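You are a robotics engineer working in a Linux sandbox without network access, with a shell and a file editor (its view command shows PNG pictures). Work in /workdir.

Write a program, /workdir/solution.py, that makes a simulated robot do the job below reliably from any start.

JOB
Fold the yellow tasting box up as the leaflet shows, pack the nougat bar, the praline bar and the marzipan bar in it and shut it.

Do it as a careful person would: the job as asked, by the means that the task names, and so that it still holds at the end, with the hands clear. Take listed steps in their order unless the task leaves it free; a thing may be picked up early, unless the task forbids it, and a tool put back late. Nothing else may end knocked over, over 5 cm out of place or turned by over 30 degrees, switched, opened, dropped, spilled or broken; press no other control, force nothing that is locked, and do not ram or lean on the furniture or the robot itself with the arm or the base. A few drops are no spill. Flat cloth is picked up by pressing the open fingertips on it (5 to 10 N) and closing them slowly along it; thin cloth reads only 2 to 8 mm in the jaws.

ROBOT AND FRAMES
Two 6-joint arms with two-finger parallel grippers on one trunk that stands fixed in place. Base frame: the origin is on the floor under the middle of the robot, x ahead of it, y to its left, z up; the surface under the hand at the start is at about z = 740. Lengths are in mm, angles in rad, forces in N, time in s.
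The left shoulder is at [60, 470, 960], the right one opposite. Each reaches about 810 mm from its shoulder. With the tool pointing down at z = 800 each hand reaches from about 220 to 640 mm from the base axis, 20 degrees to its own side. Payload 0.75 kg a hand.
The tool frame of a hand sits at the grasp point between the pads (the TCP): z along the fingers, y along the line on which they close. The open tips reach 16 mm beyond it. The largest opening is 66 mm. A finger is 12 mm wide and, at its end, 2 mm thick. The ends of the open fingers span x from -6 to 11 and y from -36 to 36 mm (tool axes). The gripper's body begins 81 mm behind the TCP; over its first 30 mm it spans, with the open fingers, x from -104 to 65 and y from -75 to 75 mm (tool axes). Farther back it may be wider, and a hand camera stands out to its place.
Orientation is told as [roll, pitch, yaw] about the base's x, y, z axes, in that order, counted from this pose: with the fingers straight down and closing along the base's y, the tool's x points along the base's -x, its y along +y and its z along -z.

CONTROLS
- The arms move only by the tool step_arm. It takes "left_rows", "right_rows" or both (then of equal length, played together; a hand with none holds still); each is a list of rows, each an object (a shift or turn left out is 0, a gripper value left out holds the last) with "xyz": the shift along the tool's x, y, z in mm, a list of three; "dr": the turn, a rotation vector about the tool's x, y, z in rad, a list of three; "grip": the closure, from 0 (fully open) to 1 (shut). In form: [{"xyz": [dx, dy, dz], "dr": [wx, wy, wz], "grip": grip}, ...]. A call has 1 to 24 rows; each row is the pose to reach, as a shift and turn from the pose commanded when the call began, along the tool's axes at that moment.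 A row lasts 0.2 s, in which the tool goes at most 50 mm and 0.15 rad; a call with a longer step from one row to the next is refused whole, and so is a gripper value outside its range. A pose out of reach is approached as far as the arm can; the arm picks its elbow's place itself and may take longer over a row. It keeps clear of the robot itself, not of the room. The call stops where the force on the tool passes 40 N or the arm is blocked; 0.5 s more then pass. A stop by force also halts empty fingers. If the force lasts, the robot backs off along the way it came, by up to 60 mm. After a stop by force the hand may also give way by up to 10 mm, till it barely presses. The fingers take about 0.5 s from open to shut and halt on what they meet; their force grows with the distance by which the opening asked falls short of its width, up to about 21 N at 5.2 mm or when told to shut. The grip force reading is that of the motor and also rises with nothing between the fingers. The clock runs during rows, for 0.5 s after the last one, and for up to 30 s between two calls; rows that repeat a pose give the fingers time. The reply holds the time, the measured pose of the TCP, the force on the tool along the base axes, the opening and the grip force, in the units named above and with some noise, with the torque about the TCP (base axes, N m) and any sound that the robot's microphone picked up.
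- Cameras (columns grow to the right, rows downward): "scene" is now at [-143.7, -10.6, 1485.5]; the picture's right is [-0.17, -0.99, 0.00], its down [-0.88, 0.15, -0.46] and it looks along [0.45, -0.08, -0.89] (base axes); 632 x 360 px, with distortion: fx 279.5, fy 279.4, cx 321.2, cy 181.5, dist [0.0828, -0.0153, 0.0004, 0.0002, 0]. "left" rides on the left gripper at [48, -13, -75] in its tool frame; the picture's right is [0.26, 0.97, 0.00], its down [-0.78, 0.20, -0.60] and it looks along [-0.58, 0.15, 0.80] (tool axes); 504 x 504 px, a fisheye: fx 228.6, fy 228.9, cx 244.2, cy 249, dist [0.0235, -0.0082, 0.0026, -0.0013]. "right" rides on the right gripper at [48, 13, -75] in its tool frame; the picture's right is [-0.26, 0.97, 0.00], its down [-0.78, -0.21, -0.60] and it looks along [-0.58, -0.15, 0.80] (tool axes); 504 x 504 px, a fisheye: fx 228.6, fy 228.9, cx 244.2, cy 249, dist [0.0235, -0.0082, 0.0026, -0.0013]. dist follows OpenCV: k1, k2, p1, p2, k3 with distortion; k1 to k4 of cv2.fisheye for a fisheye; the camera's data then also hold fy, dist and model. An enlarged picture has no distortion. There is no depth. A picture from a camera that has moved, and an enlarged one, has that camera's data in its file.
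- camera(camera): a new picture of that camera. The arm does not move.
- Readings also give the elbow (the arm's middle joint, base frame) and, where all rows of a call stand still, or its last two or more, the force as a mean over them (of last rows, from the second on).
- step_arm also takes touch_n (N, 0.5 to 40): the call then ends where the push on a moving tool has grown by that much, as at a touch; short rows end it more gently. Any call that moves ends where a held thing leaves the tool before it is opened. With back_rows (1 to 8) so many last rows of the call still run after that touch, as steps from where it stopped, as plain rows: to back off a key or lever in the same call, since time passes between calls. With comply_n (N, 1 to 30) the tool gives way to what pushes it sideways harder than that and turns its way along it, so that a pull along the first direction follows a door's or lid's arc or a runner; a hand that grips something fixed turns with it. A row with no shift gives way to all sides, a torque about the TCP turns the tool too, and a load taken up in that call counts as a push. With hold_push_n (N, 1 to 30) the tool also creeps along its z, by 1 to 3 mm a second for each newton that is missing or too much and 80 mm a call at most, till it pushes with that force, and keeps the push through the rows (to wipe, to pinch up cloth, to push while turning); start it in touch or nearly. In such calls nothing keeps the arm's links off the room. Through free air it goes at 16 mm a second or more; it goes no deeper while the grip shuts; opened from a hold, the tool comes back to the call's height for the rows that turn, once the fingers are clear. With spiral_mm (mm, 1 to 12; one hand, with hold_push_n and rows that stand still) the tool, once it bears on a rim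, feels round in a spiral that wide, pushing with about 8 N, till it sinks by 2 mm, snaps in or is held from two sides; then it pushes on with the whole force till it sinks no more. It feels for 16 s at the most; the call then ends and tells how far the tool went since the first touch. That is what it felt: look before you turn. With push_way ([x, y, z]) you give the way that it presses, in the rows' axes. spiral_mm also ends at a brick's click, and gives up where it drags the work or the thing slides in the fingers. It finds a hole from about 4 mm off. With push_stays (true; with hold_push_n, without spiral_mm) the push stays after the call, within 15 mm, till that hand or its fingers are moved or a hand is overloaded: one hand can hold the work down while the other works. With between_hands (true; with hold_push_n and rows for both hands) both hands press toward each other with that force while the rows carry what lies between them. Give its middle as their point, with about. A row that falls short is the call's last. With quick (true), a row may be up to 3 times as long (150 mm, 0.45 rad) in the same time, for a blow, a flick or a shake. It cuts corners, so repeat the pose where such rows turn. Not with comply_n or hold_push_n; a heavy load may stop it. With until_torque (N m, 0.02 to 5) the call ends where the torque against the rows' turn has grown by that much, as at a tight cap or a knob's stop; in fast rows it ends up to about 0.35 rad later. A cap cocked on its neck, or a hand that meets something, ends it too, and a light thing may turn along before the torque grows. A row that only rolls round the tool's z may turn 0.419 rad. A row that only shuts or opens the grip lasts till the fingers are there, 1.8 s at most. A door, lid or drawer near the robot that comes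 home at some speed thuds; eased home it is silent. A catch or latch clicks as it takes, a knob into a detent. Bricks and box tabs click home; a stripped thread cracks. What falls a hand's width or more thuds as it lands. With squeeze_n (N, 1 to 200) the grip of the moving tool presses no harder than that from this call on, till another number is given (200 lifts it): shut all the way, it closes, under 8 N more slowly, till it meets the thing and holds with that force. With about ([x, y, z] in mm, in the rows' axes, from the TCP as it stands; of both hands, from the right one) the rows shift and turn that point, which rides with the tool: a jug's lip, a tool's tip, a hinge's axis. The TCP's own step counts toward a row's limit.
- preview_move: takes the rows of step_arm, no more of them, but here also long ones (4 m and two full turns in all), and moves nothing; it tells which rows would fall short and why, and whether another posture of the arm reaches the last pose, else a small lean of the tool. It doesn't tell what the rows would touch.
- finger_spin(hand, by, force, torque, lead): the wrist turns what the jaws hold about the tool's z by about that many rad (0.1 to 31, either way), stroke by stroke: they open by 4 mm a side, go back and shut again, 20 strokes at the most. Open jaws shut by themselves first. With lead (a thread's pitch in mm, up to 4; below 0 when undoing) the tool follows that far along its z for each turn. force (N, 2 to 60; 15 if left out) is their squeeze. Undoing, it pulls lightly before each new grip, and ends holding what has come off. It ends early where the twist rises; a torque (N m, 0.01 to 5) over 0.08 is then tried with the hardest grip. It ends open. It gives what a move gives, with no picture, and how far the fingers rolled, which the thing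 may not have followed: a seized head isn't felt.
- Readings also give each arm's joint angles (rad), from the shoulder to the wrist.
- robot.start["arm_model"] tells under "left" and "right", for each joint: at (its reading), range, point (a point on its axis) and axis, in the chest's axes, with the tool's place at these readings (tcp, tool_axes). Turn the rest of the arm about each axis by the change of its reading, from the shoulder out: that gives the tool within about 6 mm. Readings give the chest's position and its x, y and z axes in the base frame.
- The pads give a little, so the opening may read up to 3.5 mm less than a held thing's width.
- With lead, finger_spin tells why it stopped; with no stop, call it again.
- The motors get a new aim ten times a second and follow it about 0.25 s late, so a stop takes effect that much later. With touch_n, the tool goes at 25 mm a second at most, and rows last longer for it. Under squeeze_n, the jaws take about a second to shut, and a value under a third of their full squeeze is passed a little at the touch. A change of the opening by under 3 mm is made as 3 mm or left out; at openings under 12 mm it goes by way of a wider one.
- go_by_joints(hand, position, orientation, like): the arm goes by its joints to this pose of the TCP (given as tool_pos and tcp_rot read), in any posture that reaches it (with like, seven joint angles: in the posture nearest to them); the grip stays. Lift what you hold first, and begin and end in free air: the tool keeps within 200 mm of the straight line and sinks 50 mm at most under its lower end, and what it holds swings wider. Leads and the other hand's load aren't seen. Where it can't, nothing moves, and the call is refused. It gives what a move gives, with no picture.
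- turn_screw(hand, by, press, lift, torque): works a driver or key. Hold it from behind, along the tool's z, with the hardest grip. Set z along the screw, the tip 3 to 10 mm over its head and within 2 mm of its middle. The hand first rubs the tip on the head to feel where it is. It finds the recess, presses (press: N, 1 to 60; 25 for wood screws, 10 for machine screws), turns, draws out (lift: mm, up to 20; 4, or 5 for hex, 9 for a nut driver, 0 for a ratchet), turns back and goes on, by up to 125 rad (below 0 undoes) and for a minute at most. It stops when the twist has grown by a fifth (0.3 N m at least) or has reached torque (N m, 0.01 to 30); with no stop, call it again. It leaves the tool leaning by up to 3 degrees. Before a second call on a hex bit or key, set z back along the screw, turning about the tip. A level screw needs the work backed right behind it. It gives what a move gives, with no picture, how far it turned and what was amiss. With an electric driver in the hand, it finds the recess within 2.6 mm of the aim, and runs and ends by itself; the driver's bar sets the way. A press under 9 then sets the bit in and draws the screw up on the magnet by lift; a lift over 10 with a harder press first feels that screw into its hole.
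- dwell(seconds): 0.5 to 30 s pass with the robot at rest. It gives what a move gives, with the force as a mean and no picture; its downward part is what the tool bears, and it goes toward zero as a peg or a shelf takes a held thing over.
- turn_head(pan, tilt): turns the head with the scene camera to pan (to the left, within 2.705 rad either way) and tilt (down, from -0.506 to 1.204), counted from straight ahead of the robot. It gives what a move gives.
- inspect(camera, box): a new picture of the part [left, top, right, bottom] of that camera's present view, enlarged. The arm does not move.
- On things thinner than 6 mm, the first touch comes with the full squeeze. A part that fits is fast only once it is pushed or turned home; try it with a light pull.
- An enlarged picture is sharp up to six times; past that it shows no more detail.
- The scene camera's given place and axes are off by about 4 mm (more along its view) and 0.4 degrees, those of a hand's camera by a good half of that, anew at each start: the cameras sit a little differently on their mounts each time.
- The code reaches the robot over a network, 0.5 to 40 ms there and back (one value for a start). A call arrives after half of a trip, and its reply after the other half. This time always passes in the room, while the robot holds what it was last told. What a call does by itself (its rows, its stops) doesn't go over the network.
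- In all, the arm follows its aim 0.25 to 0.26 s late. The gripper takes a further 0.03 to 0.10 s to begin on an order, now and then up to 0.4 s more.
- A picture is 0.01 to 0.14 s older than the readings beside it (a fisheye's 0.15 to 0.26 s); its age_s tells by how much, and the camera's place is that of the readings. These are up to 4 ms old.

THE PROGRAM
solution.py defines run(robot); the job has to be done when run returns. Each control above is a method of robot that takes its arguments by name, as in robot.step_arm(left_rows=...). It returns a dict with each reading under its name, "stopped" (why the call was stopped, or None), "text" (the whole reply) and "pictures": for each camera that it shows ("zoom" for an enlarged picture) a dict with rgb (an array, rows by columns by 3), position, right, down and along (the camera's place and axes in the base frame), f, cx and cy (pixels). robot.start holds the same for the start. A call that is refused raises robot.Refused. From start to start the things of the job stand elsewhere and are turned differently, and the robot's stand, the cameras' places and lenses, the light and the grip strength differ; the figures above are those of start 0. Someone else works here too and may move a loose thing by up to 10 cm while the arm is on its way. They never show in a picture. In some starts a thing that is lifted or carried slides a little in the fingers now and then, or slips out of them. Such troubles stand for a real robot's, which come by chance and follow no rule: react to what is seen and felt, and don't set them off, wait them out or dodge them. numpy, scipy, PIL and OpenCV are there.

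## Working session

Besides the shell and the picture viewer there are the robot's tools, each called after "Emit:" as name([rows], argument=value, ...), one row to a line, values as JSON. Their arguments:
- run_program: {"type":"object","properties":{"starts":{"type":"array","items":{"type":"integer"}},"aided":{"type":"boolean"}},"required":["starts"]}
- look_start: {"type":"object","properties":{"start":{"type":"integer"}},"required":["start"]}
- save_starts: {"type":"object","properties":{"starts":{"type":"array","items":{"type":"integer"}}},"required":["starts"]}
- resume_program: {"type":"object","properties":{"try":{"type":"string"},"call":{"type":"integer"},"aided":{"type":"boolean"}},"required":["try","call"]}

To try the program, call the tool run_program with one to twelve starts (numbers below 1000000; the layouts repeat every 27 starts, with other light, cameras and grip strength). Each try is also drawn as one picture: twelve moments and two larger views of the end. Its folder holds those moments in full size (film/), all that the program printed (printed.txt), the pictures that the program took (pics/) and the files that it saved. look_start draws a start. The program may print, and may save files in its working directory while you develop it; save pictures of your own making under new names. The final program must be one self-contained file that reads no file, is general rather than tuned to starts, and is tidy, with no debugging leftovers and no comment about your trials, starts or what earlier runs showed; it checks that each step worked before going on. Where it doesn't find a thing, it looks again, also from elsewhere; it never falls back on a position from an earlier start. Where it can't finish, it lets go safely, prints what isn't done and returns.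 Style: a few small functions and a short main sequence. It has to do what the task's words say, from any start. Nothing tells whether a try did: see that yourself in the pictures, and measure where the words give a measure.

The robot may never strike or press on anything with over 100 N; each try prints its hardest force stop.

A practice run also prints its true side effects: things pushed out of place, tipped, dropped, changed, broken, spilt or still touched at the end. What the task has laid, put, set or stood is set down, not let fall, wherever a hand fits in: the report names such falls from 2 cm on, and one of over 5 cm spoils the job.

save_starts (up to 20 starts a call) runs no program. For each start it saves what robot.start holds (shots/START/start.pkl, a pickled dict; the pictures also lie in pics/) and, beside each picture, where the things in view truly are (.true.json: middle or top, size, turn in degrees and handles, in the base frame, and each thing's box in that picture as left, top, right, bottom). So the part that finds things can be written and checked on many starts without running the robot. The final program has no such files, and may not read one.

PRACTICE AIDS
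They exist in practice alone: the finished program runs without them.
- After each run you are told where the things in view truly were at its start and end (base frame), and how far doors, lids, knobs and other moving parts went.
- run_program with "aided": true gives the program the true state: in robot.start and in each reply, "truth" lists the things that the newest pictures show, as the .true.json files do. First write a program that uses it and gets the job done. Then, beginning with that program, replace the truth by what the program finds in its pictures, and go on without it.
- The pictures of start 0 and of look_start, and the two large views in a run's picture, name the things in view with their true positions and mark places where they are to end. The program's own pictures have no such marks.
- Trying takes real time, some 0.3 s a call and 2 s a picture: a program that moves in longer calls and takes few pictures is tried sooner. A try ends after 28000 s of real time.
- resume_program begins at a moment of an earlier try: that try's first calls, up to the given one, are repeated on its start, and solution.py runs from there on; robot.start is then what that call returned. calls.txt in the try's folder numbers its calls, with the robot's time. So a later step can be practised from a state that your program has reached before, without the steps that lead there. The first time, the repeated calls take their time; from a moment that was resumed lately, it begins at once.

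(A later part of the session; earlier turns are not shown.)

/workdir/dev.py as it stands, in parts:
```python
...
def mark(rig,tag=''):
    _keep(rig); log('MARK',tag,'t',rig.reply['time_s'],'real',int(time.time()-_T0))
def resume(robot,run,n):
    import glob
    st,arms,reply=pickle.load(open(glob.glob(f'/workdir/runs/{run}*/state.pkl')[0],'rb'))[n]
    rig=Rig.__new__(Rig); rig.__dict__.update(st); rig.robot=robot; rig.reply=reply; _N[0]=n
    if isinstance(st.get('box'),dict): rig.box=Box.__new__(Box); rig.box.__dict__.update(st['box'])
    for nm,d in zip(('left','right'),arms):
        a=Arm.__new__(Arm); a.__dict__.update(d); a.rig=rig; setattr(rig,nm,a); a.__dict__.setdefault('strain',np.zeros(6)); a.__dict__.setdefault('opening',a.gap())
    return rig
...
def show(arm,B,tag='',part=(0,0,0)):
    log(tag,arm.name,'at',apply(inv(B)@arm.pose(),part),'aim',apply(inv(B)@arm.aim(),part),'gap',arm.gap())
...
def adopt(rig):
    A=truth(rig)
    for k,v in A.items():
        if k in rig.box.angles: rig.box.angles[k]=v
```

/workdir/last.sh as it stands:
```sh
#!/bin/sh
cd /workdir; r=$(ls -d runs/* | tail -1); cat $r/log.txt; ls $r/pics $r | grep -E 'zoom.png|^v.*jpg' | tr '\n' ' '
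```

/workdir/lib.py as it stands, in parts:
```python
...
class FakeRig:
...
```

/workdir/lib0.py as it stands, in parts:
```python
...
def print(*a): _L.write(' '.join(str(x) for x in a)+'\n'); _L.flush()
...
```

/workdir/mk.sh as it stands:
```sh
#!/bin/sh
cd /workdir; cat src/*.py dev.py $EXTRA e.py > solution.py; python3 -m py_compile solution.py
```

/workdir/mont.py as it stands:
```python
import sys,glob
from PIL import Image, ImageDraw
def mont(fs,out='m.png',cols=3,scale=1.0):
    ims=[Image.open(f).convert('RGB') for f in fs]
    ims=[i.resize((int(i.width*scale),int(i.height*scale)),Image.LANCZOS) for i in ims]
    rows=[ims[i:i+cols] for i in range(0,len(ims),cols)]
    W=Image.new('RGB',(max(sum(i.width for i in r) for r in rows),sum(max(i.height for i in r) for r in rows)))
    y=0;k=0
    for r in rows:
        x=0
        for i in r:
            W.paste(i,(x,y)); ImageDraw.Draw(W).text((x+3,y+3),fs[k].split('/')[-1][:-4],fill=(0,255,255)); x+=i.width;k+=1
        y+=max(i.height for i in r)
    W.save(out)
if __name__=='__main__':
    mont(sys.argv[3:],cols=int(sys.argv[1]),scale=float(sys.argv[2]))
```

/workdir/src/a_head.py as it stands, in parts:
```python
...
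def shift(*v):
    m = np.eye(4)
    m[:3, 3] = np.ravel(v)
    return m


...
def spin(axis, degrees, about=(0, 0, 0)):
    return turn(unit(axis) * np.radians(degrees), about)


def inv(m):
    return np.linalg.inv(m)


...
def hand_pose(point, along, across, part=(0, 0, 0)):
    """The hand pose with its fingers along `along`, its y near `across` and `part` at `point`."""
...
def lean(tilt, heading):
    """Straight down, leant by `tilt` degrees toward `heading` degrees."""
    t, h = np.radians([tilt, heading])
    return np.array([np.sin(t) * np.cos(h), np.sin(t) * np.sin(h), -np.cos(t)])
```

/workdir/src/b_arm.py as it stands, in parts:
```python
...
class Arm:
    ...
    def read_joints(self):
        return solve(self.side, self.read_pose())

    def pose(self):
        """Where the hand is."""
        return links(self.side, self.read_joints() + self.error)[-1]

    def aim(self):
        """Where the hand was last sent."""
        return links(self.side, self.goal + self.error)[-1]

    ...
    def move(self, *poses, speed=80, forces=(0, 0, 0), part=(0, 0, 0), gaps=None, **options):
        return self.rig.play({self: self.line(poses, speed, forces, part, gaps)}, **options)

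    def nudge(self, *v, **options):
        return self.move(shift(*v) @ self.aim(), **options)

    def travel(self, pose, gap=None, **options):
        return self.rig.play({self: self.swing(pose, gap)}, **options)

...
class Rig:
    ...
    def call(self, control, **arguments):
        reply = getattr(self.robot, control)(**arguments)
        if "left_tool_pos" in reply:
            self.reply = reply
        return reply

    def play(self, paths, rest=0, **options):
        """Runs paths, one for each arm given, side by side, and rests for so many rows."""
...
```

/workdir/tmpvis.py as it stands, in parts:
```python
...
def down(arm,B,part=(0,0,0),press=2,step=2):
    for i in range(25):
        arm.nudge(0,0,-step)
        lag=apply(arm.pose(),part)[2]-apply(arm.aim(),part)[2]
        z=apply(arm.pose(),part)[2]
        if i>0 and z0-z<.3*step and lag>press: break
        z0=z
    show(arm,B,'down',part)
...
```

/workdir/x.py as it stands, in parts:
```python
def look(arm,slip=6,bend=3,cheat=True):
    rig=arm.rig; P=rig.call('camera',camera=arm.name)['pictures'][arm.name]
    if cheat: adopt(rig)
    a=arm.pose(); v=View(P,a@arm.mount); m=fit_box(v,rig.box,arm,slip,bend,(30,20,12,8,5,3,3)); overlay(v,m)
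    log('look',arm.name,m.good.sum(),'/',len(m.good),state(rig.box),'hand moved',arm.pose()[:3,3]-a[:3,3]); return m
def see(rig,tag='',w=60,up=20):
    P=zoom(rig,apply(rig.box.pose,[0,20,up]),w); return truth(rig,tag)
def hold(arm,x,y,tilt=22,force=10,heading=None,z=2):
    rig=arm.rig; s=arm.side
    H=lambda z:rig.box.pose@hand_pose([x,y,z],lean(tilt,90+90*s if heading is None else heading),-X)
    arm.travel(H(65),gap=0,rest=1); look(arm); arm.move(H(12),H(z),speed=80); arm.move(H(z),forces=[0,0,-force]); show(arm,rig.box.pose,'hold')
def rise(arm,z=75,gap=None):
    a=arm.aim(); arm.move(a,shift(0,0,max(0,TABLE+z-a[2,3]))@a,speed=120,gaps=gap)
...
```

```bash
cd /workdir
cat > e.py <<'E'
def experiment(robot):
    rig=resume(robot,'035',238); L,R=rig.left,rig.right; B=rig.box.pose
    R.move(shift(0,0,-4)@R.aim(),forces=[0,0,-10],squeeze_n=8); show(R,B); see(rig)
    R.move(shift(0,0,-4)@R.aim(),forces=[0,0,-18],rest=3); show(R,B); A=see(rig)
    if A.get('wall top',0)<85:
        R.move(shift(0,0,8)@R.aim()); rise(L,80); L.nudge(0,40,0)
        H=lambda z:B@hand_pose([-60,-57,z],lean(50,0),-X)
        L.travel(H(65),rest=1); adopt(rig); look(L); L.move(H(48),H(42)); 
        for f in (4,8,12,18):
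            L.move(H(41),forces=[0,0,-f]); show(L,B,f); see(rig)
        L.move(H(41),H(70))
    mark(rig); R.move(R.aim(),gaps=30,rest=2,squeeze_n=200); see(rig,'open'); rise(R,90); R.nudge(0,-90,0); see(rig,'free'); mark(rig)
E
EXTRA="x.py" ./mk.sh
```

```text
(no output)
```

Emit:
resume_program(try="035_start9", call=238, aided=true)

```text
start 9: the program ran to its end; ended at 476 s after 7 calls; force stops 1, the hardest at 40 N; side effects: tasting front is still touched; tasting inner is still touched; picture: runs/036_start9/film.png
truly, at the start (base frame, mm): yellow tasting box middle [389.0, -120.0, 741.0], turned -88.0 degrees; nougat bar middle [434.0, -333.0, 750.0], turned 38.0 degrees; yellow tasting box inside top [391.0, -120.0, 743.0], turned -88.0 degrees; praline bar middle [618.0, -309.0, 750.0], turned 114.0 degrees; marzipan bar middle [544.0, 343.0, 750.0], turned -80.0 degrees; yellow tasting box left front ear middle [305.0, -23.0, 741.0], turned to 0.0 degrees (shut 90.0, open 0.0); yellow tasting box right side middle [393.0, -220.0, 741.0], turned to 0.0 degrees (shut 90.0, open 0.0); yellow tasting box left side middle [386.0, -20.0, 741.0], turned to 0.0 degrees (shut 90.0, open 0.0); yellow tasting box right back ear middle [472.0, -217.0, 741.0], turned to 0.0 degrees (shut 90.0, open 0.0); yellow tasting box right front ear middle [312.0, -222.0, 741.0], turned to 0.0 degrees (shut 90.0, open 0.0); yellow tasting box wall top middle [287.0, -123.0, 741.0], turned to -0.0 degrees (shut 90.0, open 0.0); yellow tasting box front wall middle [309.0, -123.0, 741.0], turned to -0.0 degrees (shut 90.0, open 0.0); yellow tasting box inner wall middle [266.0, -124.0, 741.0], turned to -0.0 degrees (shut 90.0, open 0.0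); yellow tasting box right lid wing middle [550.0, -205.0, 741.0], turned to 0.0 degrees (shut 90.0, open 0.0); yellow tasting box left back ear middle [465.0, -17.0, 741.0], turned to 0.0 degrees (shut 90.0, open 0.0); yellow tasting box back wall middle [470.0, -117.0, 741.0], turned to -0.0 degrees (shut 90.0, open 0.0)
truly, at the end (base frame, mm): yellow tasting box middle [431.0, 8.0, 763.0], turned -89.0 degrees; nougat bar middle [434.0, -333.0, 750.0], turned 38.0 degrees; yellow tasting box inside top [432.0, 8.0, 764.0], turned -89.0 degrees; praline bar middle [618.0, -309.0, 750.0], turned 114.0 degrees; marzipan bar middle [544.0, 343.0, 750.0], turned -80.0 degrees; yellow tasting box right front ear middle [373.0, -53.0, 781.0], turned to 90.0 degrees (shut 90.0, open 0.0); yellow tasting box inner wall middle [376.0, 7.0, 785.0], turned to 119.8 degrees (shut 90.0, open 0.0); yellow tasting box front wall middle [369.0, 7.0, 782.0], turned to 90.7 degrees (shut 90.0, open 0.0); yellow tasting box wall top middle [373.0, 7.0, 802.0], turned to 58.4 degrees (shut 90.0, open 0.0); yellow tasting box left side middle [430.0, 90.0, 784.0], turned to 86.6 degrees (shut 90.0, open 0.0); yellow tasting box left back ear middle [490.0, 70.0, 784.0], turned to 86.5 degrees (shut 90.0, open 0.0); yellow tasting box right side middle [432.0, -75.0, 779.0], turned to 86.8 degrees (shut 90.0, open 0.0); yellow tasting box left front ear middle [372.0, 67.0, 784.0], turned to 90.0 degrees (shut 90.0, open 0.0); yellow tasting box back wall middle [511.0, 9.0, 763.0], turned to -0.1 degrees (shut 90.0, open 0.0); yellow tasting box right back ear middle [490.0, -53.0, 781.0], turned to 87.8 degrees (shut 90.0, open 0.0); yellow tasting box lid middle [586.0, 10.0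, 763.0], turned to 0.2 degrees (shut 90.0, open 0.0)
truly, parts that move: yellow tasting box left front ear turns from 90 (shut) to 0 (open) degrees: 0 at the start, 0 to 110.2 on the way, 90 at the end; yellow tasting box right side turns from 90 (shut) to 0 (open) degrees: 0 at the start, 0 to 86.8 on the way, 86.8 at the end; yellow tasting box left side turns from 90 (shut) to 0 (open) degrees: 0 at the start, 0 to 86.6 on the way, 86.6 at the end; yellow tasting box right back ear turns from 90 (shut) to 0 (open) degrees: 0 at the start, 0 to 87.8 on the way, 87.8 at the end; yellow tasting box right front ear turns from 90 (shut) to 0 (open) degrees: 0 at the start, 0 to 111.1 on the way, 90 at the end; yellow tasting box wall top turns from 90 (shut) to 0 (open) degrees: -0 at the start, -0 to 58.4 on the way, 58.4 at the end; yellow tasting box front wall turns from 90 (shut) to 0 (open) degrees: -0 at the start, -0 to 93.7 on the way, 90.7 at the end; yellow tasting box inner wall turns from 90 (shut) to 0 (open) degrees: -0 at the start, -0 to 122.1 on the way, 119.8 at the end
```

```bash
cd /workdir; ./last.sh | cut -c1-200
```

```text
#239  right at [ 35.5 -57.5   9.1] aim [ 35. -58.  13.] gap 9.8
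#240   TRUE  428,-3,-91 RFE=90 LBE=86 IW=120 FW=91 WT=57 LS=86 RS=86 LFE=90 RBE=88
#241  right at [ 37.4 -57.8   3.5] aim [ 35. -58.   9.] gap 9.5
#242   TRUE  428,-3,-91 RFE=90 LBE=86 FW=91 IW=120 WT=58 LS=86 RS=87 LFE=90 RBE=88
#245 EXC [('experiment', 673), ('nudge', 229), ('move', 226), ('play', 266)] Trouble('a move fell short: stopped in row 3 (left hand): the force on the tool passed its limit at 40 N (the readings are 
283_zoom.png 285_zoom.png 
```

```bash
cd /workdir; cat > e.py <<'E'
def experiment(robot):
    rig=resume(robot,'035',238); L,R=rig.left,rig.right; B=rig.box.pose
    rig.play({R:[(R.goal,R.strain,0)]*2},squeeze_n=8); show(R,B)
    L.move(L.aim(),L.aim()@shift(0,0,-50),shift(0,50,20)@L.aim()@shift(0,0,-50))
    H=lambda z,x=-65:B@hand_pose([x,-57,z],lean(52,0),-X)
    L.travel(H(70,-100),rest=1); see(rig); adopt(rig); look(L); L.move(H(50),H(43)); show(L,B)
    for f in (4,8,12,18):
        L.move(H(41),forces=[0,0,-f]); show(L,B,f); see(rig)
    L.move(H(41),H(55,-85),H(70,-130))
    mark(rig); rig.play({R:[(R.goal,R.strain,30)]*3},squeeze_n=200); see(rig,'open'); rise(R,90); R.nudge(0,-90,0); see(rig,'free'); mark(rig)
E
EXTRA="x.py" ./mk.sh
```

```text
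(no output)
```

Emit:
resume_program(try="035_start9", call=238, aided=true)

```text
start 9: the program ran to its end; ended at 484 s after 16 calls; force stops 0; side effects: tasting roll is still touched; tasting inner is still touched; tasting right side is still touched; picture: runs/037_start9/film.png
truly, at the start (base frame, mm): yellow tasting box middle [389.0, -120.0, 741.0], turned -88.0 degrees; nougat bar middle [434.0, -333.0, 750.0], turned 38.0 degrees; yellow tasting box inside top [391.0, -120.0, 743.0], turned -88.0 degrees; praline bar middle [618.0, -309.0, 750.0], turned 114.0 degrees; marzipan bar middle [544.0, 343.0, 750.0], turned -80.0 degrees; yellow tasting box left front ear middle [305.0, -23.0, 741.0], turned to 0.0 degrees (shut 90.0, open 0.0); yellow tasting box right side middle [393.0, -220.0, 741.0], turned to 0.0 degrees (shut 90.0, open 0.0); yellow tasting box left side middle [386.0, -20.0, 741.0], turned to 0.0 degrees (shut 90.0, open 0.0); yellow tasting box right back ear middle [472.0, -217.0, 741.0], turned to 0.0 degrees (shut 90.0, open 0.0); yellow tasting box right front ear middle [312.0, -222.0, 741.0], turned to 0.0 degrees (shut 90.0, open 0.0); yellow tasting box wall top middle [287.0, -123.0, 741.0], turned to -0.0 degrees (shut 90.0, open 0.0); yellow tasting box front wall middle [309.0, -123.0, 741.0], turned to -0.0 degrees (shut 90.0, open 0.0); yellow tasting box inner wall middle [266.0, -124.0, 741.0], turned to -0.0 degrees (shut 90.0, open 0.0); yellow tasting box right lid wing middle [550.0, -205.0, 741.0], turned to 0.0 degrees (shut 90.0, open 0.0); yellow tasting box left back ear middle [465.0, -17.0, 741.0], turned to 0.0 degrees (shut 90.0, open 0.0); yellow tasting box back wall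 middle [470.0, -117.0, 741.0], turned to -0.0 degrees (shut 90.0, open 0.0)
truly, at the end (base frame, mm): yellow tasting box middle [415.0, 59.0, 762.0], turned -93.0 degrees; nougat bar middle [434.0, -333.0, 750.0], turned 38.0 degrees; yellow tasting box inside top [417.0, 59.0, 763.0], turned -93.0 degrees; praline bar middle [618.0, -309.0, 750.0], turned 114.0 degrees; marzipan bar middle [544.0, 343.0, 750.0], turned -80.0 degrees; yellow tasting box right front ear middle [356.0, 0.0, 775.0], turned to 89.7 degrees (shut 90.0, open 0.0); yellow tasting box left front ear middle [361.0, 117.0, 793.0], turned to 89.5 degrees (shut 90.0, open 0.0); yellow tasting box left side middle [420.0, 138.0, 793.0], turned to 88.2 degrees (shut 90.0, open 0.0); yellow tasting box right side middle [413.0, -25.0, 768.0], turned to 87.8 degrees (shut 90.0, open 0.0); yellow tasting box front wall middle [355.0, 59.0, 784.0], turned to 89.5 degrees (shut 90.0, open 0.0); yellow tasting box inner wall middle [362.0, 58.0, 785.0], turned to 102.0 degrees (shut 90.0, open 0.0); yellow tasting box wall top middle [359.0, 56.0, 803.0], turned to 77.9 degrees (shut 90.0, open 0.0); yellow tasting box left back ear middle [479.0, 115.0, 786.0], turned to 86.5 degrees (shut 90.0, open 0.0); yellow tasting box right back ear middle [473.0, -6.0, 768.0], turned to 87.7 degrees (shut 90.0, open 0.0); yellow tasting box back wall middle [496.0, 56.0, 758.0], turned to 2.1 degrees (shut 90.0, open 0.0); yellow tasting box left lid wing middle [577.0, 142.0, 771.0], turned to 1.3 degrees (shut 90.0, open 0.0)
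truly, parts that move: yellow tasting box left front ear turns from 90 (shut) to 0 (open) degrees: 0 at the start, 0 to 90 on the way, 89.5 at the end; yellow tasting box right side turns from 90 (shut) to 0 (open) degrees: 0 at the start, 0 to 88.2 on the way, 87.8 at the end; yellow tasting box left side turns from 90 (shut) to 0 (open) degrees: 0 at the start, 0 to 88.2 on the way, 88.2 at the end; yellow tasting box right back ear turns from 90 (shut) to 0 (open) degrees: 0 at the start, 0 to 87.8 on the way, 87.7 at the end; yellow tasting box right front ear turns from 90 (shut) to 0 (open) degrees: 0 at the start, 0 to 90 on the way, 89.7 at the end; yellow tasting box wall top turns from 90 (shut) to 0 (open) degrees: -0 at the start, -0 to 81.5 on the way, 77.9 at the end; yellow tasting box front wall turns from 90 (shut) to 0 (open) degrees: -0 at the start, -0 to 90.8 on the way, 89.5 at the end; yellow tasting box inner wall turns from 90 (shut) to 0 (open) degrees: -0 at the start, -0 to 122.1 on the way, 102 at the end
```

```bash
cd /workdir; ./last.sh | cut -c1-200
```

```text
#239  right at [ 36.  -57.9  19.4] aim [ 35. -58.  17.] gap 8.9
#242   TRUE  428,-3,-91 RFE=90 WT=60 IW=119 FW=91 RS=87 LFE=90 LS=87 RBE=88 LBE=86
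#242   TRUE  428,-3,-91 RFE=90 WT=60 IW=119 FW=91 RS=87 LFE=90 LS=87 RBE=88 LBE=86
#243   TRUE  428,-3,-91 RFE=90 WT=60 IW=119 FW=91 RS=87 LFE=90 LS=87 RBE=88 LBE=86
#243 look left 98 / 486 429,-3,-91 FW=94 WT=60 IW=119 RS=87 RFE=90 RBE=88 LS=86 LFE=90 LBE=86 hand moved [ 0.4 -0.6  1.1]
#244  left at [-61.9 -57.   47.1] aim [-65. -57.  43.] gap 0.0
#245 4 left at [-62.1 -57.9  45.3] aim [-65. -57.  41.] gap 0.0
#246   TRUE  427,-3,-91 tilt 1 RFE=90 WT=61 IW=119 LFE=90 FW=91 LS=87 RS=87 LBE=86 RBE=88
#247 8 left at [-63.1 -59.3  44.5] aim [-65. -57.  41.] gap 0.0
#248   TRUE  426,-2,-91 tilt 1 RFE=90 WT=62 LFE=90 IW=118 FW=90 LS=87 RS=87 LBE=86 RBE=88
#249 12 left at [-63.6 -60.5  44.2] aim [-65. -57.  41.] gap 0.0
#250   TRUE  426,-2,-91 tilt 3 RFE=90 WT=66 LFE=90 IW=114 FW=90 LS=87 RS=87 LBE=86 RBE=88
#251 TXT heard: click, click
#251 18 left at [-65.1 -62.1  42.9] aim [-65. -57.  41.] gap 0.0
#252   TRUE  423,-1,-92 tilt 3 RFE=90 LFE=90 WT=82 IW=99 FW=89 LS=88 RS=88 LBE=86 RBE=88
#253 MARK  t 482.9 real 32
#254 TXT right hand out of reach, approached as far as the arm can: row 1 (row 1: the arm can't take that pose from this posture; short by 0.0 mm and 0.052 rad)
#254 EXC [('experiment', 677), ('play', 266)] Trouble('a move fell short: out of reach')
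v243.jpg 286_zoom.png 290_zoom.png 292_zoom.png 294_zoom.png 296_zoom.png 
```

```bash
cd /workdir
r=runs/037_start9; ls $r/film | tail -3; python3 mont.py 2 1 $r/pics/296_zoom.png $r/v243.jpg $(ls $r/film/* | tail -2); python3 - <<'E'
from lib import *
np.set_printoptions(precision=3)
for n in (239,252,253,254):
    rig=FakeRig('037',n); R=rig.right
    print(n,R.read_joints(),R.goal,R.strain,R.pose()[:3,3],R.command[:3,3],rig.left.pose()[:3,3])
print(rig.reply['text'])
E
```

```text
09_484s.png
10_484s.png
11_484s.png
239 [ 0.957  0.865  1.176 -0.011  1.106 -0.605] [ 0.957  0.87   1.175 -0.009  1.099 -0.605] [ 0.01   0.025  0.018  0.016  0.002 -0.006] [370.598 -37.917 759.356] [356.038 -37.963 751.75 ] [460.725  36.462 744.66 ]
252 [ 0.966  0.864  1.185  0.001  1.1   -0.599] [ 0.957  0.87   1.175 -0.009  1.099 -0.605] [ 0.01   0.025  0.018  0.016  0.002 -0.006] [363.744 -34.896 757.652] [356.038 -37.963 751.75 ] [369.147  63.234 782.92 ]
253 [ 0.994  0.865  1.178  0.024  1.083 -0.602] [ 0.957  0.87   1.175 -0.009  1.099 -0.605] [ 0.01   0.025  0.018  0.016  0.002 -0.006] [350.874 -19.51  758.711] [356.038 -37.963 751.75 ] [359.53  109.267 813.491]
254 [ 1.007  0.864  1.176  0.03   1.072 -0.609] [ 0.957  0.87   1.175 -0.009  1.099 -0.605] [ 0.01   0.025  0.018  0.016  0.002 -0.006] [345.791 -11.955 760.088] [356.038 -37.963 751.75 ] [365.519 117.191 814.851]
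time_s: 484.4
left_tool_pos: [364.3, 123.8, 823.3]
left_tcp_rot: [-0.939, 0.047, -0.057]
left_ft_force: [7.8, -14.9, -8.8]
left_mean force: [6.98, -16.05, -8.98]
left_moment: [-0.04, -0.02, -0.01]
left_finger_gap: 0.0
left_finger_force: 26.2
left_joint angles: [0.527, 0.524, 0.0, 2.025, 1.504, 0.824, -0.749]
left_elbow: [233.9, 369.1, 1190.1]
right_tool_pos: [344.3, -10.0, 773.9]
right_tcp_rot: [0.005, -0.04, 1.602]
right_ft_force: [-1.8, 5.0, -1.2]
right_mean force: [-0.54, 7.56, -1.17]
right_moment: [0.13, -0.25, 0.13]
right_finger_gap: 29.9
right_finger_force: 0.6
right_joint angles: [1.007, 0.867, 0.0, 1.173, 0.03, 1.073, -0.609]
right_elbow: [202.9, -243.9, 1108.8]
right hand out of reach, approached as far as the arm can: row 1 (row 1: the arm can't take that pose from this posture; short by 0.0 mm and 0.052 rad)
right joints allow a turn about the tool's z of: [3.665, -2.443]
chest position: [0.0, 0.0, 960.1]
chest axes: [[1.0, 0.0, 0.0], [0.0, 1.0, 0.0], [0.0, 0.0, 1.0]]
head pan, tilt: [0.0, 0.899]
```

View /workdir/m.png

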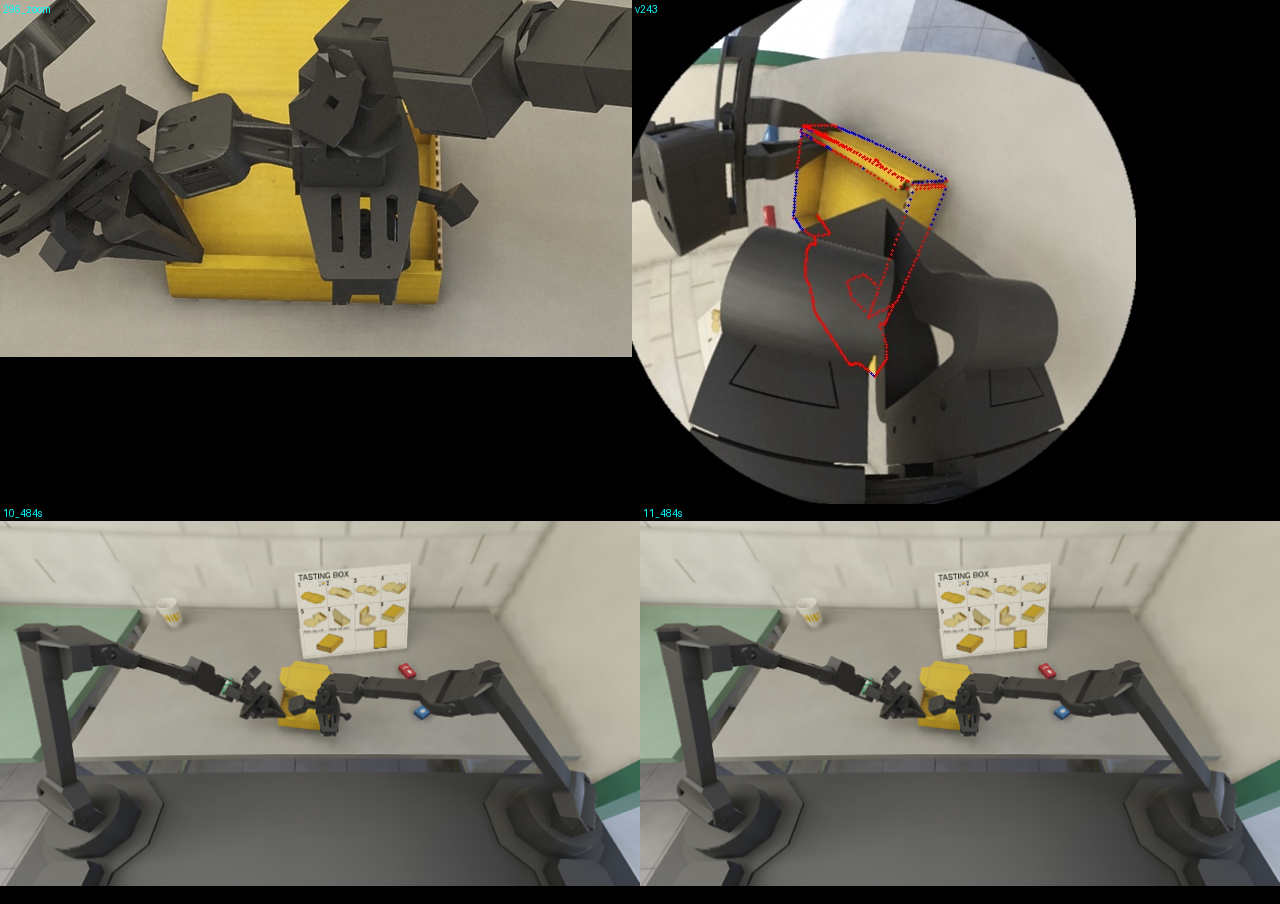

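```bash
cd /workdir
cat > e.py <<'E'
def experiment(robot):
    rig=resume(robot,'035',238); L,R=rig.left,rig.right; B=rig.box.pose
    rig.play({R:[(R.goal,R.strain,0)]*2},squeeze_n=8); show(R,B)
    L.move(L.aim(),L.aim()@shift(0,0,-50),shift(0,50,20)@L.aim()@shift(0,0,-50))
    H=lambda z,x=-60:B@hand_pose([x,-55,z],lean(64,0),-X)
    L.travel(H(70,-100),rest=1); adopt(rig); look(L); L.move(H(52),H(45)); show(L,B)
    for f in (10,16,22,26):
        L.move(H(42),forces=B[:3,:3]@[0,f/12,-f],rest=1); show(L,B,f); A=see(rig)
    L.move(H(42),H(60,-65)); see(rig); L.move(H(75,-130))
    mark(rig); rig.play({R:[(R.goal,R.strain,30)]*3},squeeze_n=200); see(rig,'open'); rise(R,90); R.nudge(0,-110,0); see(rig,'free'); mark(rig)
E
EXTRA="x.py" ./mk.sh
```

```text
(no output)
```

Emit:
resume_program(try="035_start9", call=238, aided=true)

```text
start 9: the program ran to its end; ended at 482 s after 12 calls; force stops 1, the hardest at 49 N; side effects: tasting front is still touched; tasting roll is still touched; tasting inner is still touched; picture: runs/038_start9/film.png
truly, at the start (base frame, mm): yellow tasting box middle [389.0, -120.0, 741.0], turned -88.0 degrees; nougat bar middle [434.0, -333.0, 750.0], turned 38.0 degrees; yellow tasting box inside top [391.0, -120.0, 743.0], turned -88.0 degrees; praline bar middle [618.0, -309.0, 750.0], turned 114.0 degrees; marzipan bar middle [544.0, 343.0, 750.0], turned -80.0 degrees; yellow tasting box left front ear middle [305.0, -23.0, 741.0], turned to 0.0 degrees (shut 90.0, open 0.0); yellow tasting box right side middle [393.0, -220.0, 741.0], turned to 0.0 degrees (shut 90.0, open 0.0); yellow tasting box left side middle [386.0, -20.0, 741.0], turned to 0.0 degrees (shut 90.0, open 0.0);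 yellow tasting box right back ear middle [472.0, -217.0, 741.0], turned to 0.0 degrees (shut 90.0, open 0.0); yellow tasting box right front ear middle [312.0, -222.0, 741.0], turned to 0.0 degrees (shut 90.0, open 0.0); yellow tasting box wall top middle [287.0, -123.0, 741.0], turned to -0.0 degrees (shut 90.0, open 0.0); yellow tasting box front wall middle [309.0, -123.0, 741.0], turned to -0.0 degrees (shut 90.0, open 0.0); yellow tasting box inner wall middle [266.0, -124.0, 741.0], turned to -0.0 degrees (shut 90.0, open 0.0); yellow tasting box right lid wing middle [550.0, -205.0, 741.0], turned to 0.0 degrees (shut 90.0, open 0.0); yellow tasting box left back ear middle [465.0, -17.0, 741.0], turned to 0.0 degrees (shut 90.0, open 0.0); yellow tasting box back wall middle [470.0, -117.0, 741.0], turned to -0.0 degrees (shut 90.0, open 0.0)
truly, at the end (base frame, mm): yellow tasting box middle [423.0, -2.0, 742.0], turned -93.0 degrees; nougat bar middle [434.0, -333.0, 750.0], turned 38.0 degrees; praline bar middle [618.0, -309.0, 750.0], turned 114.0 degrees; marzipan bar middle [544.0, 343.0, 750.0], turned -80.0 degrees; yellow tasting box right front ear middle [361.0, -58.0, 760.0], turned to 89.6 degrees (shut 90.0, open 0.0); yellow tasting box left front ear middle [368.0, 60.0, 760.0], turned to 89.6 degrees (shut 90.0, open 0.0); yellow tasting box wall top middle [365.0, 1.0, 779.0], turned to 88.3 degrees (shut 90.0, open 0.0); yellow tasting box inner wall middle [368.0, 1.0, 760.0], turned to 92.4 degrees (shut 90.0, open 0.0); yellow tasting box front wall middle [361.0, 1.0, 760.0], turned to 90.1 degrees (shut 90.0, open 0.0); yellow tasting box left side middle [427.0, 80.0, 760.0], turned to 88.7 degrees (shut 90.0, open 0.0); yellow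 tasting box right side middle [418.0, -84.0, 760.0], turned to 88.7 degrees (shut 90.0, open 0.0); yellow tasting box left back ear middle [486.0, 55.0, 760.0], turned to 86.5 degrees (shut 90.0, open 0.0); yellow tasting box right back ear middle [478.0, -66.0, 760.0], turned to 87.8 degrees (shut 90.0, open 0.0); yellow tasting box back wall middle [503.0, -7.0, 742.0], turned to -0.0 degrees (shut 90.0, open 0.0); yellow tasting box left lid wing middle [585.0, 79.0, 742.0], turned to 1.3 degrees (shut 90.0, open 0.0); yellow tasting box lid middle [578.0, -11.0, 742.0], turned to 0.0 degrees (shut 90.0, open 0.0)
truly, parts that move: yellow tasting box left front ear turns from 90 (shut) to 0 (open) degrees: 0 at the start, 0 to 90 on the way, 89.6 at the end; yellow tasting box right side turns from 90 (shut) to 0 (open) degrees: 0 at the start, 0 to 88.7 on the way, 88.7 at the end; yellow tasting box left side turns from 90 (shut) to 0 (open) degrees: 0 at the start, 0 to 88.7 on the way, 88.7 at the end; yellow tasting box right back ear turns from 90 (shut) to 0 (open) degrees: 0 at the start, 0 to 87.8 on the way, 87.8 at the end; yellow tasting box right front ear turns from 90 (shut) to 0 (open) degrees: 0 at the start, 0 to 90 on the way, 89.6 at the end; yellow tasting box wall top turns from 90 (shut) to 0 (open) degrees: -0 at the start, -0 to 88.3 on the way, 88.3 at the end; yellow tasting box front wall turns from 90 (shut) to 0 (open) degrees: -0 at the start, -0 to 90.8 on the way, 90.1 at the end; yellow tasting box inner wall turns from 90 (shut) to 0 (open) degrees: -0 at the start, -0 to 122.1 on the way, 92.4 at the end
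```

```bash
cd /workdir; ./last.sh | cut -c1-200
```

```text
#239  right at [ 36.  -57.9  19.4] aim [ 35. -58.  17.] gap 8.9
#241   TRUE  428,-3,-91 RFE=90 LBE=86 WT=57 IW=122 FW=91 LS=86 RS=86 LFE=90 RBE=88
#242   TRUE  427,-3,-91 RFE=90 WT=60 IW=119 FW=91 LFE=90 RS=87 LS=87 RBE=88 LBE=86
#242 look left 101 / 488 428,-3,-90 FW=95 WT=60 IW=119 RS=87 RFE=90 RBE=88 LS=86 LFE=90 LBE=86 hand moved [ 0.2 -0.6  0.8]
#243  left at [-56.6 -56.1  49.1] aim [-60. -55.  45.] gap 0.0
#244 10 left at [-59.3 -58.2  44.1] aim [-60. -55.  42.] gap 0.0
#245   TRUE  427,-2,-91 tilt 1 RFE=90 LFE=90 WT=63 IW=117 FW=90 LS=87 RS=87 LBE=86 RBE=88
#246 TXT heard: click, click
#246 16 left at [-60.9 -59.   42.4] aim [-60. -55.  42.] gap 0.0
#247   TRUE  424,-3,-93 tilt 1 RFE=90 LFE=90 WT=80 IW=100 FW=90 LS=88 RS=88 LBE=86 RBE=88
#248 22 left at [-61.9 -59.5  41.3] aim [-60. -55.  42.] gap 0.0
#249   TRUE  423,-2,-93 tilt 1 RFE=90 LFE=90 WT=87 IW=93 FW=90 LS=89 RS=89 LBE=86 RBE=88
#250 EXC [('experiment', 675), ('move', 226), ('play', 266)] Trouble('a move fell short: stopped in row 2 (left hand): the force on the tool passed its limit at 49 N (the readings are from after the s
v242.jpg 289_zoom.png 291_zoom.png 293_zoom.png 
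```

```bash
cd /workdir
cat >> x.py <<'E'
def fold_wing(arm,y=165,r=22,top=160,wait=8):
    rig=arm.rig; s=arm.side; F=[0,-33.5*s,0]; name=arm.name+' lid wing'; R=rig.box.pose[:3,:3]
    H=lambda x,z:rig.box.pose@hand_pose([s*x,y,z],lean(50,90+90*s),-X,F)
    an=np.radians([20,45,70,95,120,140,top])
    arm.move(*[H(76+r*np.cos(a)+1.5*np.sin(a),1.5+r*np.sin(a)-1.5*np.cos(a)) for a in an],forces=[R@[-s*np.sin(a),0,np.cos(a)]*f for a,f in zip(an,(1,1.5,2,2,2.5,3,3))],part=F)
    rig.call('dwell',seconds=wait); show(arm,rig.box.pose,'over',F); see(rig,'over',up=60)
    arm.move(H(66,28),H(85,42),H(110,60)); see(rig,'free',up=60); rig.box.angles[name]=88
def under(arm,y,x):
    rig=arm.rig; s=arm.side; F=[0,-33.5*s,0]
    H=lambda x,z:rig.box.pose@hand_pose([s*x,y,z],lean(50,90+90*s),-X,F)
    arm.travel(H(140,50),gap=66); arm.move(H(135,12),rest=1); look(arm)
    arm.move(H(128,1),H(x,1),forces=[0,0,-1],part=F,speed=50); show(arm,rig.box.pose,'under',F)
    return H
def back_off(arm,d=70,gap=None): arm.move(arm.aim(),shift(0,0,10)@arm.aim()@shift(0,0,-d),speed=120,gaps=gap)
E
sed -i 's/P=zoom(rig,apply(rig.box.pose,\[0,20,up\]),w)/P=zoom(rig,apply(rig.box.pose,[0,20+up,20]),w)/' x.py
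cat > e.py <<'E'
def experiment(robot):
    rig=resume(robot,'038',249); L,R=rig.left,rig.right; B=rig.box.pose
    H=lambda z,x=-60:B@hand_pose([x,-55,z],lean(64,0),-X)
    L.move(H(42),H(60,-65),H(75,-150)); rig.box.angles.update({'front wall':90,'wall top':88,'inner wall':92,'left side':89,'right side':89,'left front ear':90,'right front ear':90})
    G=R.pose(); R.move(G,shift(-55,0,1)@G,speed=50); rig.box.pose=shift(-60,0,0)@B; L.nudge(0,30,20,rest=1); look(L,15); mark(rig,'moved')
    B=rig.box.pose; G=R.aim(); T=B@spin(X,7,np.array([0,-63,0]))@inv(B)
    s=-1; F=[0,33.5,0]; H=lambda x,y,z:rig.box.pose@hand_pose([s*x,y,z],lean(50,90+90*s),-X,F)
    L.travel(H(140,165,50),gap=66); L.move(H(135,165,12),rest=1); look(L)
    R.move(T@G); see(rig,'tilted',up=60)
    L.move(H(128,165,1),H(92,165,1),forces=[0,0,-1],part=F,speed=50); R.move(G,forces=[0,0,-4]); see(rig,'down',up=60)
    P=lambda a:H(88,61.5+103*np.cos(np.radians(a)),1+103*np.sin(np.radians(a)))
    L.move(*[P(a) for a in (10,20,30,40)],rest=10); see(rig,'lifted',up=60); L.move(*[P(a) for a in (30,20,10)],H(98,165,1)); see(rig,'let down',up=60); mark(rig)
    rig.play({R:[(R.goal,R.strain,30)]*3},squeeze_n=200); rise(R,90); R.nudge(0,-80,0); see(rig,'released',up=60)
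    hold(R,45,155,35,18); see(rig,'held',up=60); mark(rig); fold_wing(L); mark(rig)
E
EXTRA="x.py" ./mk.sh
```

```text
(no output)
```

Emit:
resume_program(try="038_start9", call=249, aided=true)

```text
start 9: the program ran to its end; ended at 523 s after 30 calls; force stops 0; side effects: tasting lid is still touched; picture: runs/039_start9/film.png
truly, at the start (base frame, mm): yellow tasting box middle [389.0, -120.0, 741.0], turned -88.0 degrees; nougat bar middle [434.0, -333.0, 750.0], turned 38.0 degrees; yellow tasting box inside top [391.0, -120.0, 743.0], turned -88.0 degrees; praline bar middle [618.0, -309.0, 750.0], turned 114.0 degrees; marzipan bar middle [544.0, 343.0, 750.0], turned -80.0 degrees; yellow tasting box left front ear middle [305.0, -23.0, 741.0], turned to 0.0 degrees (shut 90.0, open 0.0); yellow tasting box right side middle [393.0, -220.0, 741.0], turned to 0.0 degrees (shut 90.0, open 0.0); yellow tasting box left side middle [386.0, -20.0, 741.0], turned to 0.0 degrees (shut 90.0, open 0.0); yellow tasting box right back ear middle [472.0, -217.0, 741.0], turned to 0.0 degrees (shut 90.0, open 0.0); yellow tasting box right front ear middle [312.0, -222.0, 741.0], turned to 0.0 degrees (shut 90.0, open 0.0); yellow tasting box wall top middle [287.0, -123.0, 741.0], turned to -0.0 degrees (shut 90.0, open 0.0); yellow tasting box front wall middle [309.0, -123.0, 741.0], turned to -0.0 degrees (shut 90.0, open 0.0); yellow tasting box inner wall middle [266.0, -124.0, 741.0], turned to -0.0 degrees (shut 90.0, open 0.0); yellow tasting box right lid wing middle [550.0, -205.0, 741.0], turned to 0.0 degrees (shut 90.0, open 0.0); yellow tasting box left back ear middle [465.0, -17.0, 741.0], turned to 0.0 degrees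 (shut 90.0, open 0.0); yellow tasting box back wall middle [470.0, -117.0, 741.0], turned to -0.0 degrees (shut 90.0, open 0.0)
truly, at the end (base frame, mm): yellow tasting box middle [362.0, 8.0, 742.0], turned -91.0 degrees; nougat bar middle [434.0, -333.0, 750.0], turned 38.0 degrees; yellow tasting box inside top [364.0, 8.0, 743.0], turned -91.0 degrees; praline bar middle [618.0, -309.0, 750.0], turned 114.0 degrees; marzipan bar middle [544.0, 343.0, 750.0], turned -80.0 degrees; yellow tasting box right lid wing middle [518.0, -84.0, 742.0], turned to 1.5 degrees (shut 90.0, open 0.0); yellow tasting box lid middle [517.0, 6.0, 741.0], turned to 0.1 degrees (shut 90.0, open 0.0); yellow tasting box lid flap middle [588.0, 5.0, 741.0], turned to 0.1 degrees (shut 90.0, open 0.0); yellow tasting box left lid wing middle [521.0, 97.0, 742.0], turned to 0.9 degrees (shut 90.0, open 0.0); yellow tasting box back wall middle [442.0, 7.0, 741.0], turned to -0.1 degrees (shut 90.0, open 0.0); yellow tasting box right back ear middle [420.0, -53.0, 760.0], turned to 87.7 degrees (shut 90.0, open 0.0); yellow tasting box left back ear middle [422.0, 68.0, 760.0], turned to 86.4 degrees (shut 90.0, open 0.0); yellow tasting box right side middle [361.0, -73.0, 760.0], turned to 88.7 degrees (shut 90.0, open 0.0); yellow tasting box left side middle [363.0, 90.0, 760.0], turned to 88.7 degrees (shut 90.0, open 0.0); yellow tasting box right front ear middle [303.0, -50.0, 760.0], turned to 89.4 degrees (shut 90.0, open 0.0); yellow tasting box inner wall middle [307.0, 9.0, 761.0], turned to 93.4 degrees (shut 90.0, open 0.0)
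truly, parts that move: yellow tasting box left front ear turns from 90 (shut) to 0 (open) degrees: 0 at the start, 0 to 90 on the way, 89.4 at the end; yellow tasting box right side turns from 90 (shut) to 0 (open) degrees: 0 at the start, 0 to 88.7 on the way, 88.7 at the end; yellow tasting box left side turns from 90 (shut) to 0 (open) degrees: 0 at the start, 0 to 88.7 on the way, 88.7 at the end; yellow tasting box right back ear turns from 90 (shut) to 0 (open) degrees: 0 at the start, 0 to 87.8 on the way, 87.7 at the end; yellow tasting box right front ear turns from 90 (shut) to 0 (open) degrees: 0 at the start, 0 to 90 on the way, 89.4 at the end; yellow tasting box wall top turns from 90 (shut) to 0 (open) degrees: -0 at the start, -0 to 87.4 on the way, 85.5 at the end; yellow tasting box front wall turns from 90 (shut) to 0 (open) degrees: -0 at the start, -0 to 90.8 on the way, 89.2 at the end; yellow tasting box inner wall turns from 90 (shut) to 0 (open) degrees: -0 at the start, -0 to 122.1 on the way, 93.4 at the end
```

```bash
cd /workdir; ./last.sh | sed -E 's/ (RFE|LFE|LBE|RBE|LS|RS)=(8[5-9]|9[0-3])//g' | cut -c1-200
```

```text
#253   TRUE  367,22,-90 tilt 2 FW=89 IW=93 WT=87
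#253 look left 164 / 378 364,21,-90 FW=91 WT=87 IW=93 hand moved [ 0.3 -0.9 -3.2]
#253 MARK moved t 486.8 real 37
#256   TRUE  367,22,-90 tilt 2 FW=89 IW=93 WT=87
#256 look left 161 / 211 366,22,-91 FW=89 WT=87 IW=93 hand moved [-2.  -2.6 -2.2]
#258   TRUE tilted 365,22,-90 tilt 5 FW=89 IW=93 WT=87
#261   TRUE down 367,21,-90 tilt 1 IW=93 FW=89 WT=87 BW=2
#263   TRUE lifted 365,20,-89 tilt 19 IW=93 FW=90 WT=87 BW=4
#265   TRUE let down 367,20,-90 tilt 17 IW=93 FW=89 WT=87
#265 MARK  t 499.6 real 65
#269   TRUE released 366,19,-91 tilt 1 WT=86 IW=93 FW=89
#271   TRUE  366,19,-91 tilt 1 IW=93 WT=86
#271 look right 130 / 208 364,20,-91 FW=89 WT=86 IW=93 hand moved [-2.  -1.  -5.1]
#273 hold right at [ 56.5 156.9  -0.2] aim [ 45. 155.   2.] gap 0.0
#274   TRUE held 362,9,-91 IW=93 WT=86
#274 MARK  t 511.3 real 83
#276 over left at [-51.2 159.2   3.3] aim [-55.8 165.   10.4] gap 65.9
#277   TRUE over 362,8,-91 IW=93 WT=86
#279   TRUE free 362,8,-91 IW=93
#279 MARK  t 523.4 real 102
v253.jpg v256.jpg v271.jpg 294_zoom.png 303_zoom.png 307_zoom.png 309_zoom.png 311_zoom.png 315_zoom.png 320_zoom.png 324_zoom.png 326_zoom.png 
```

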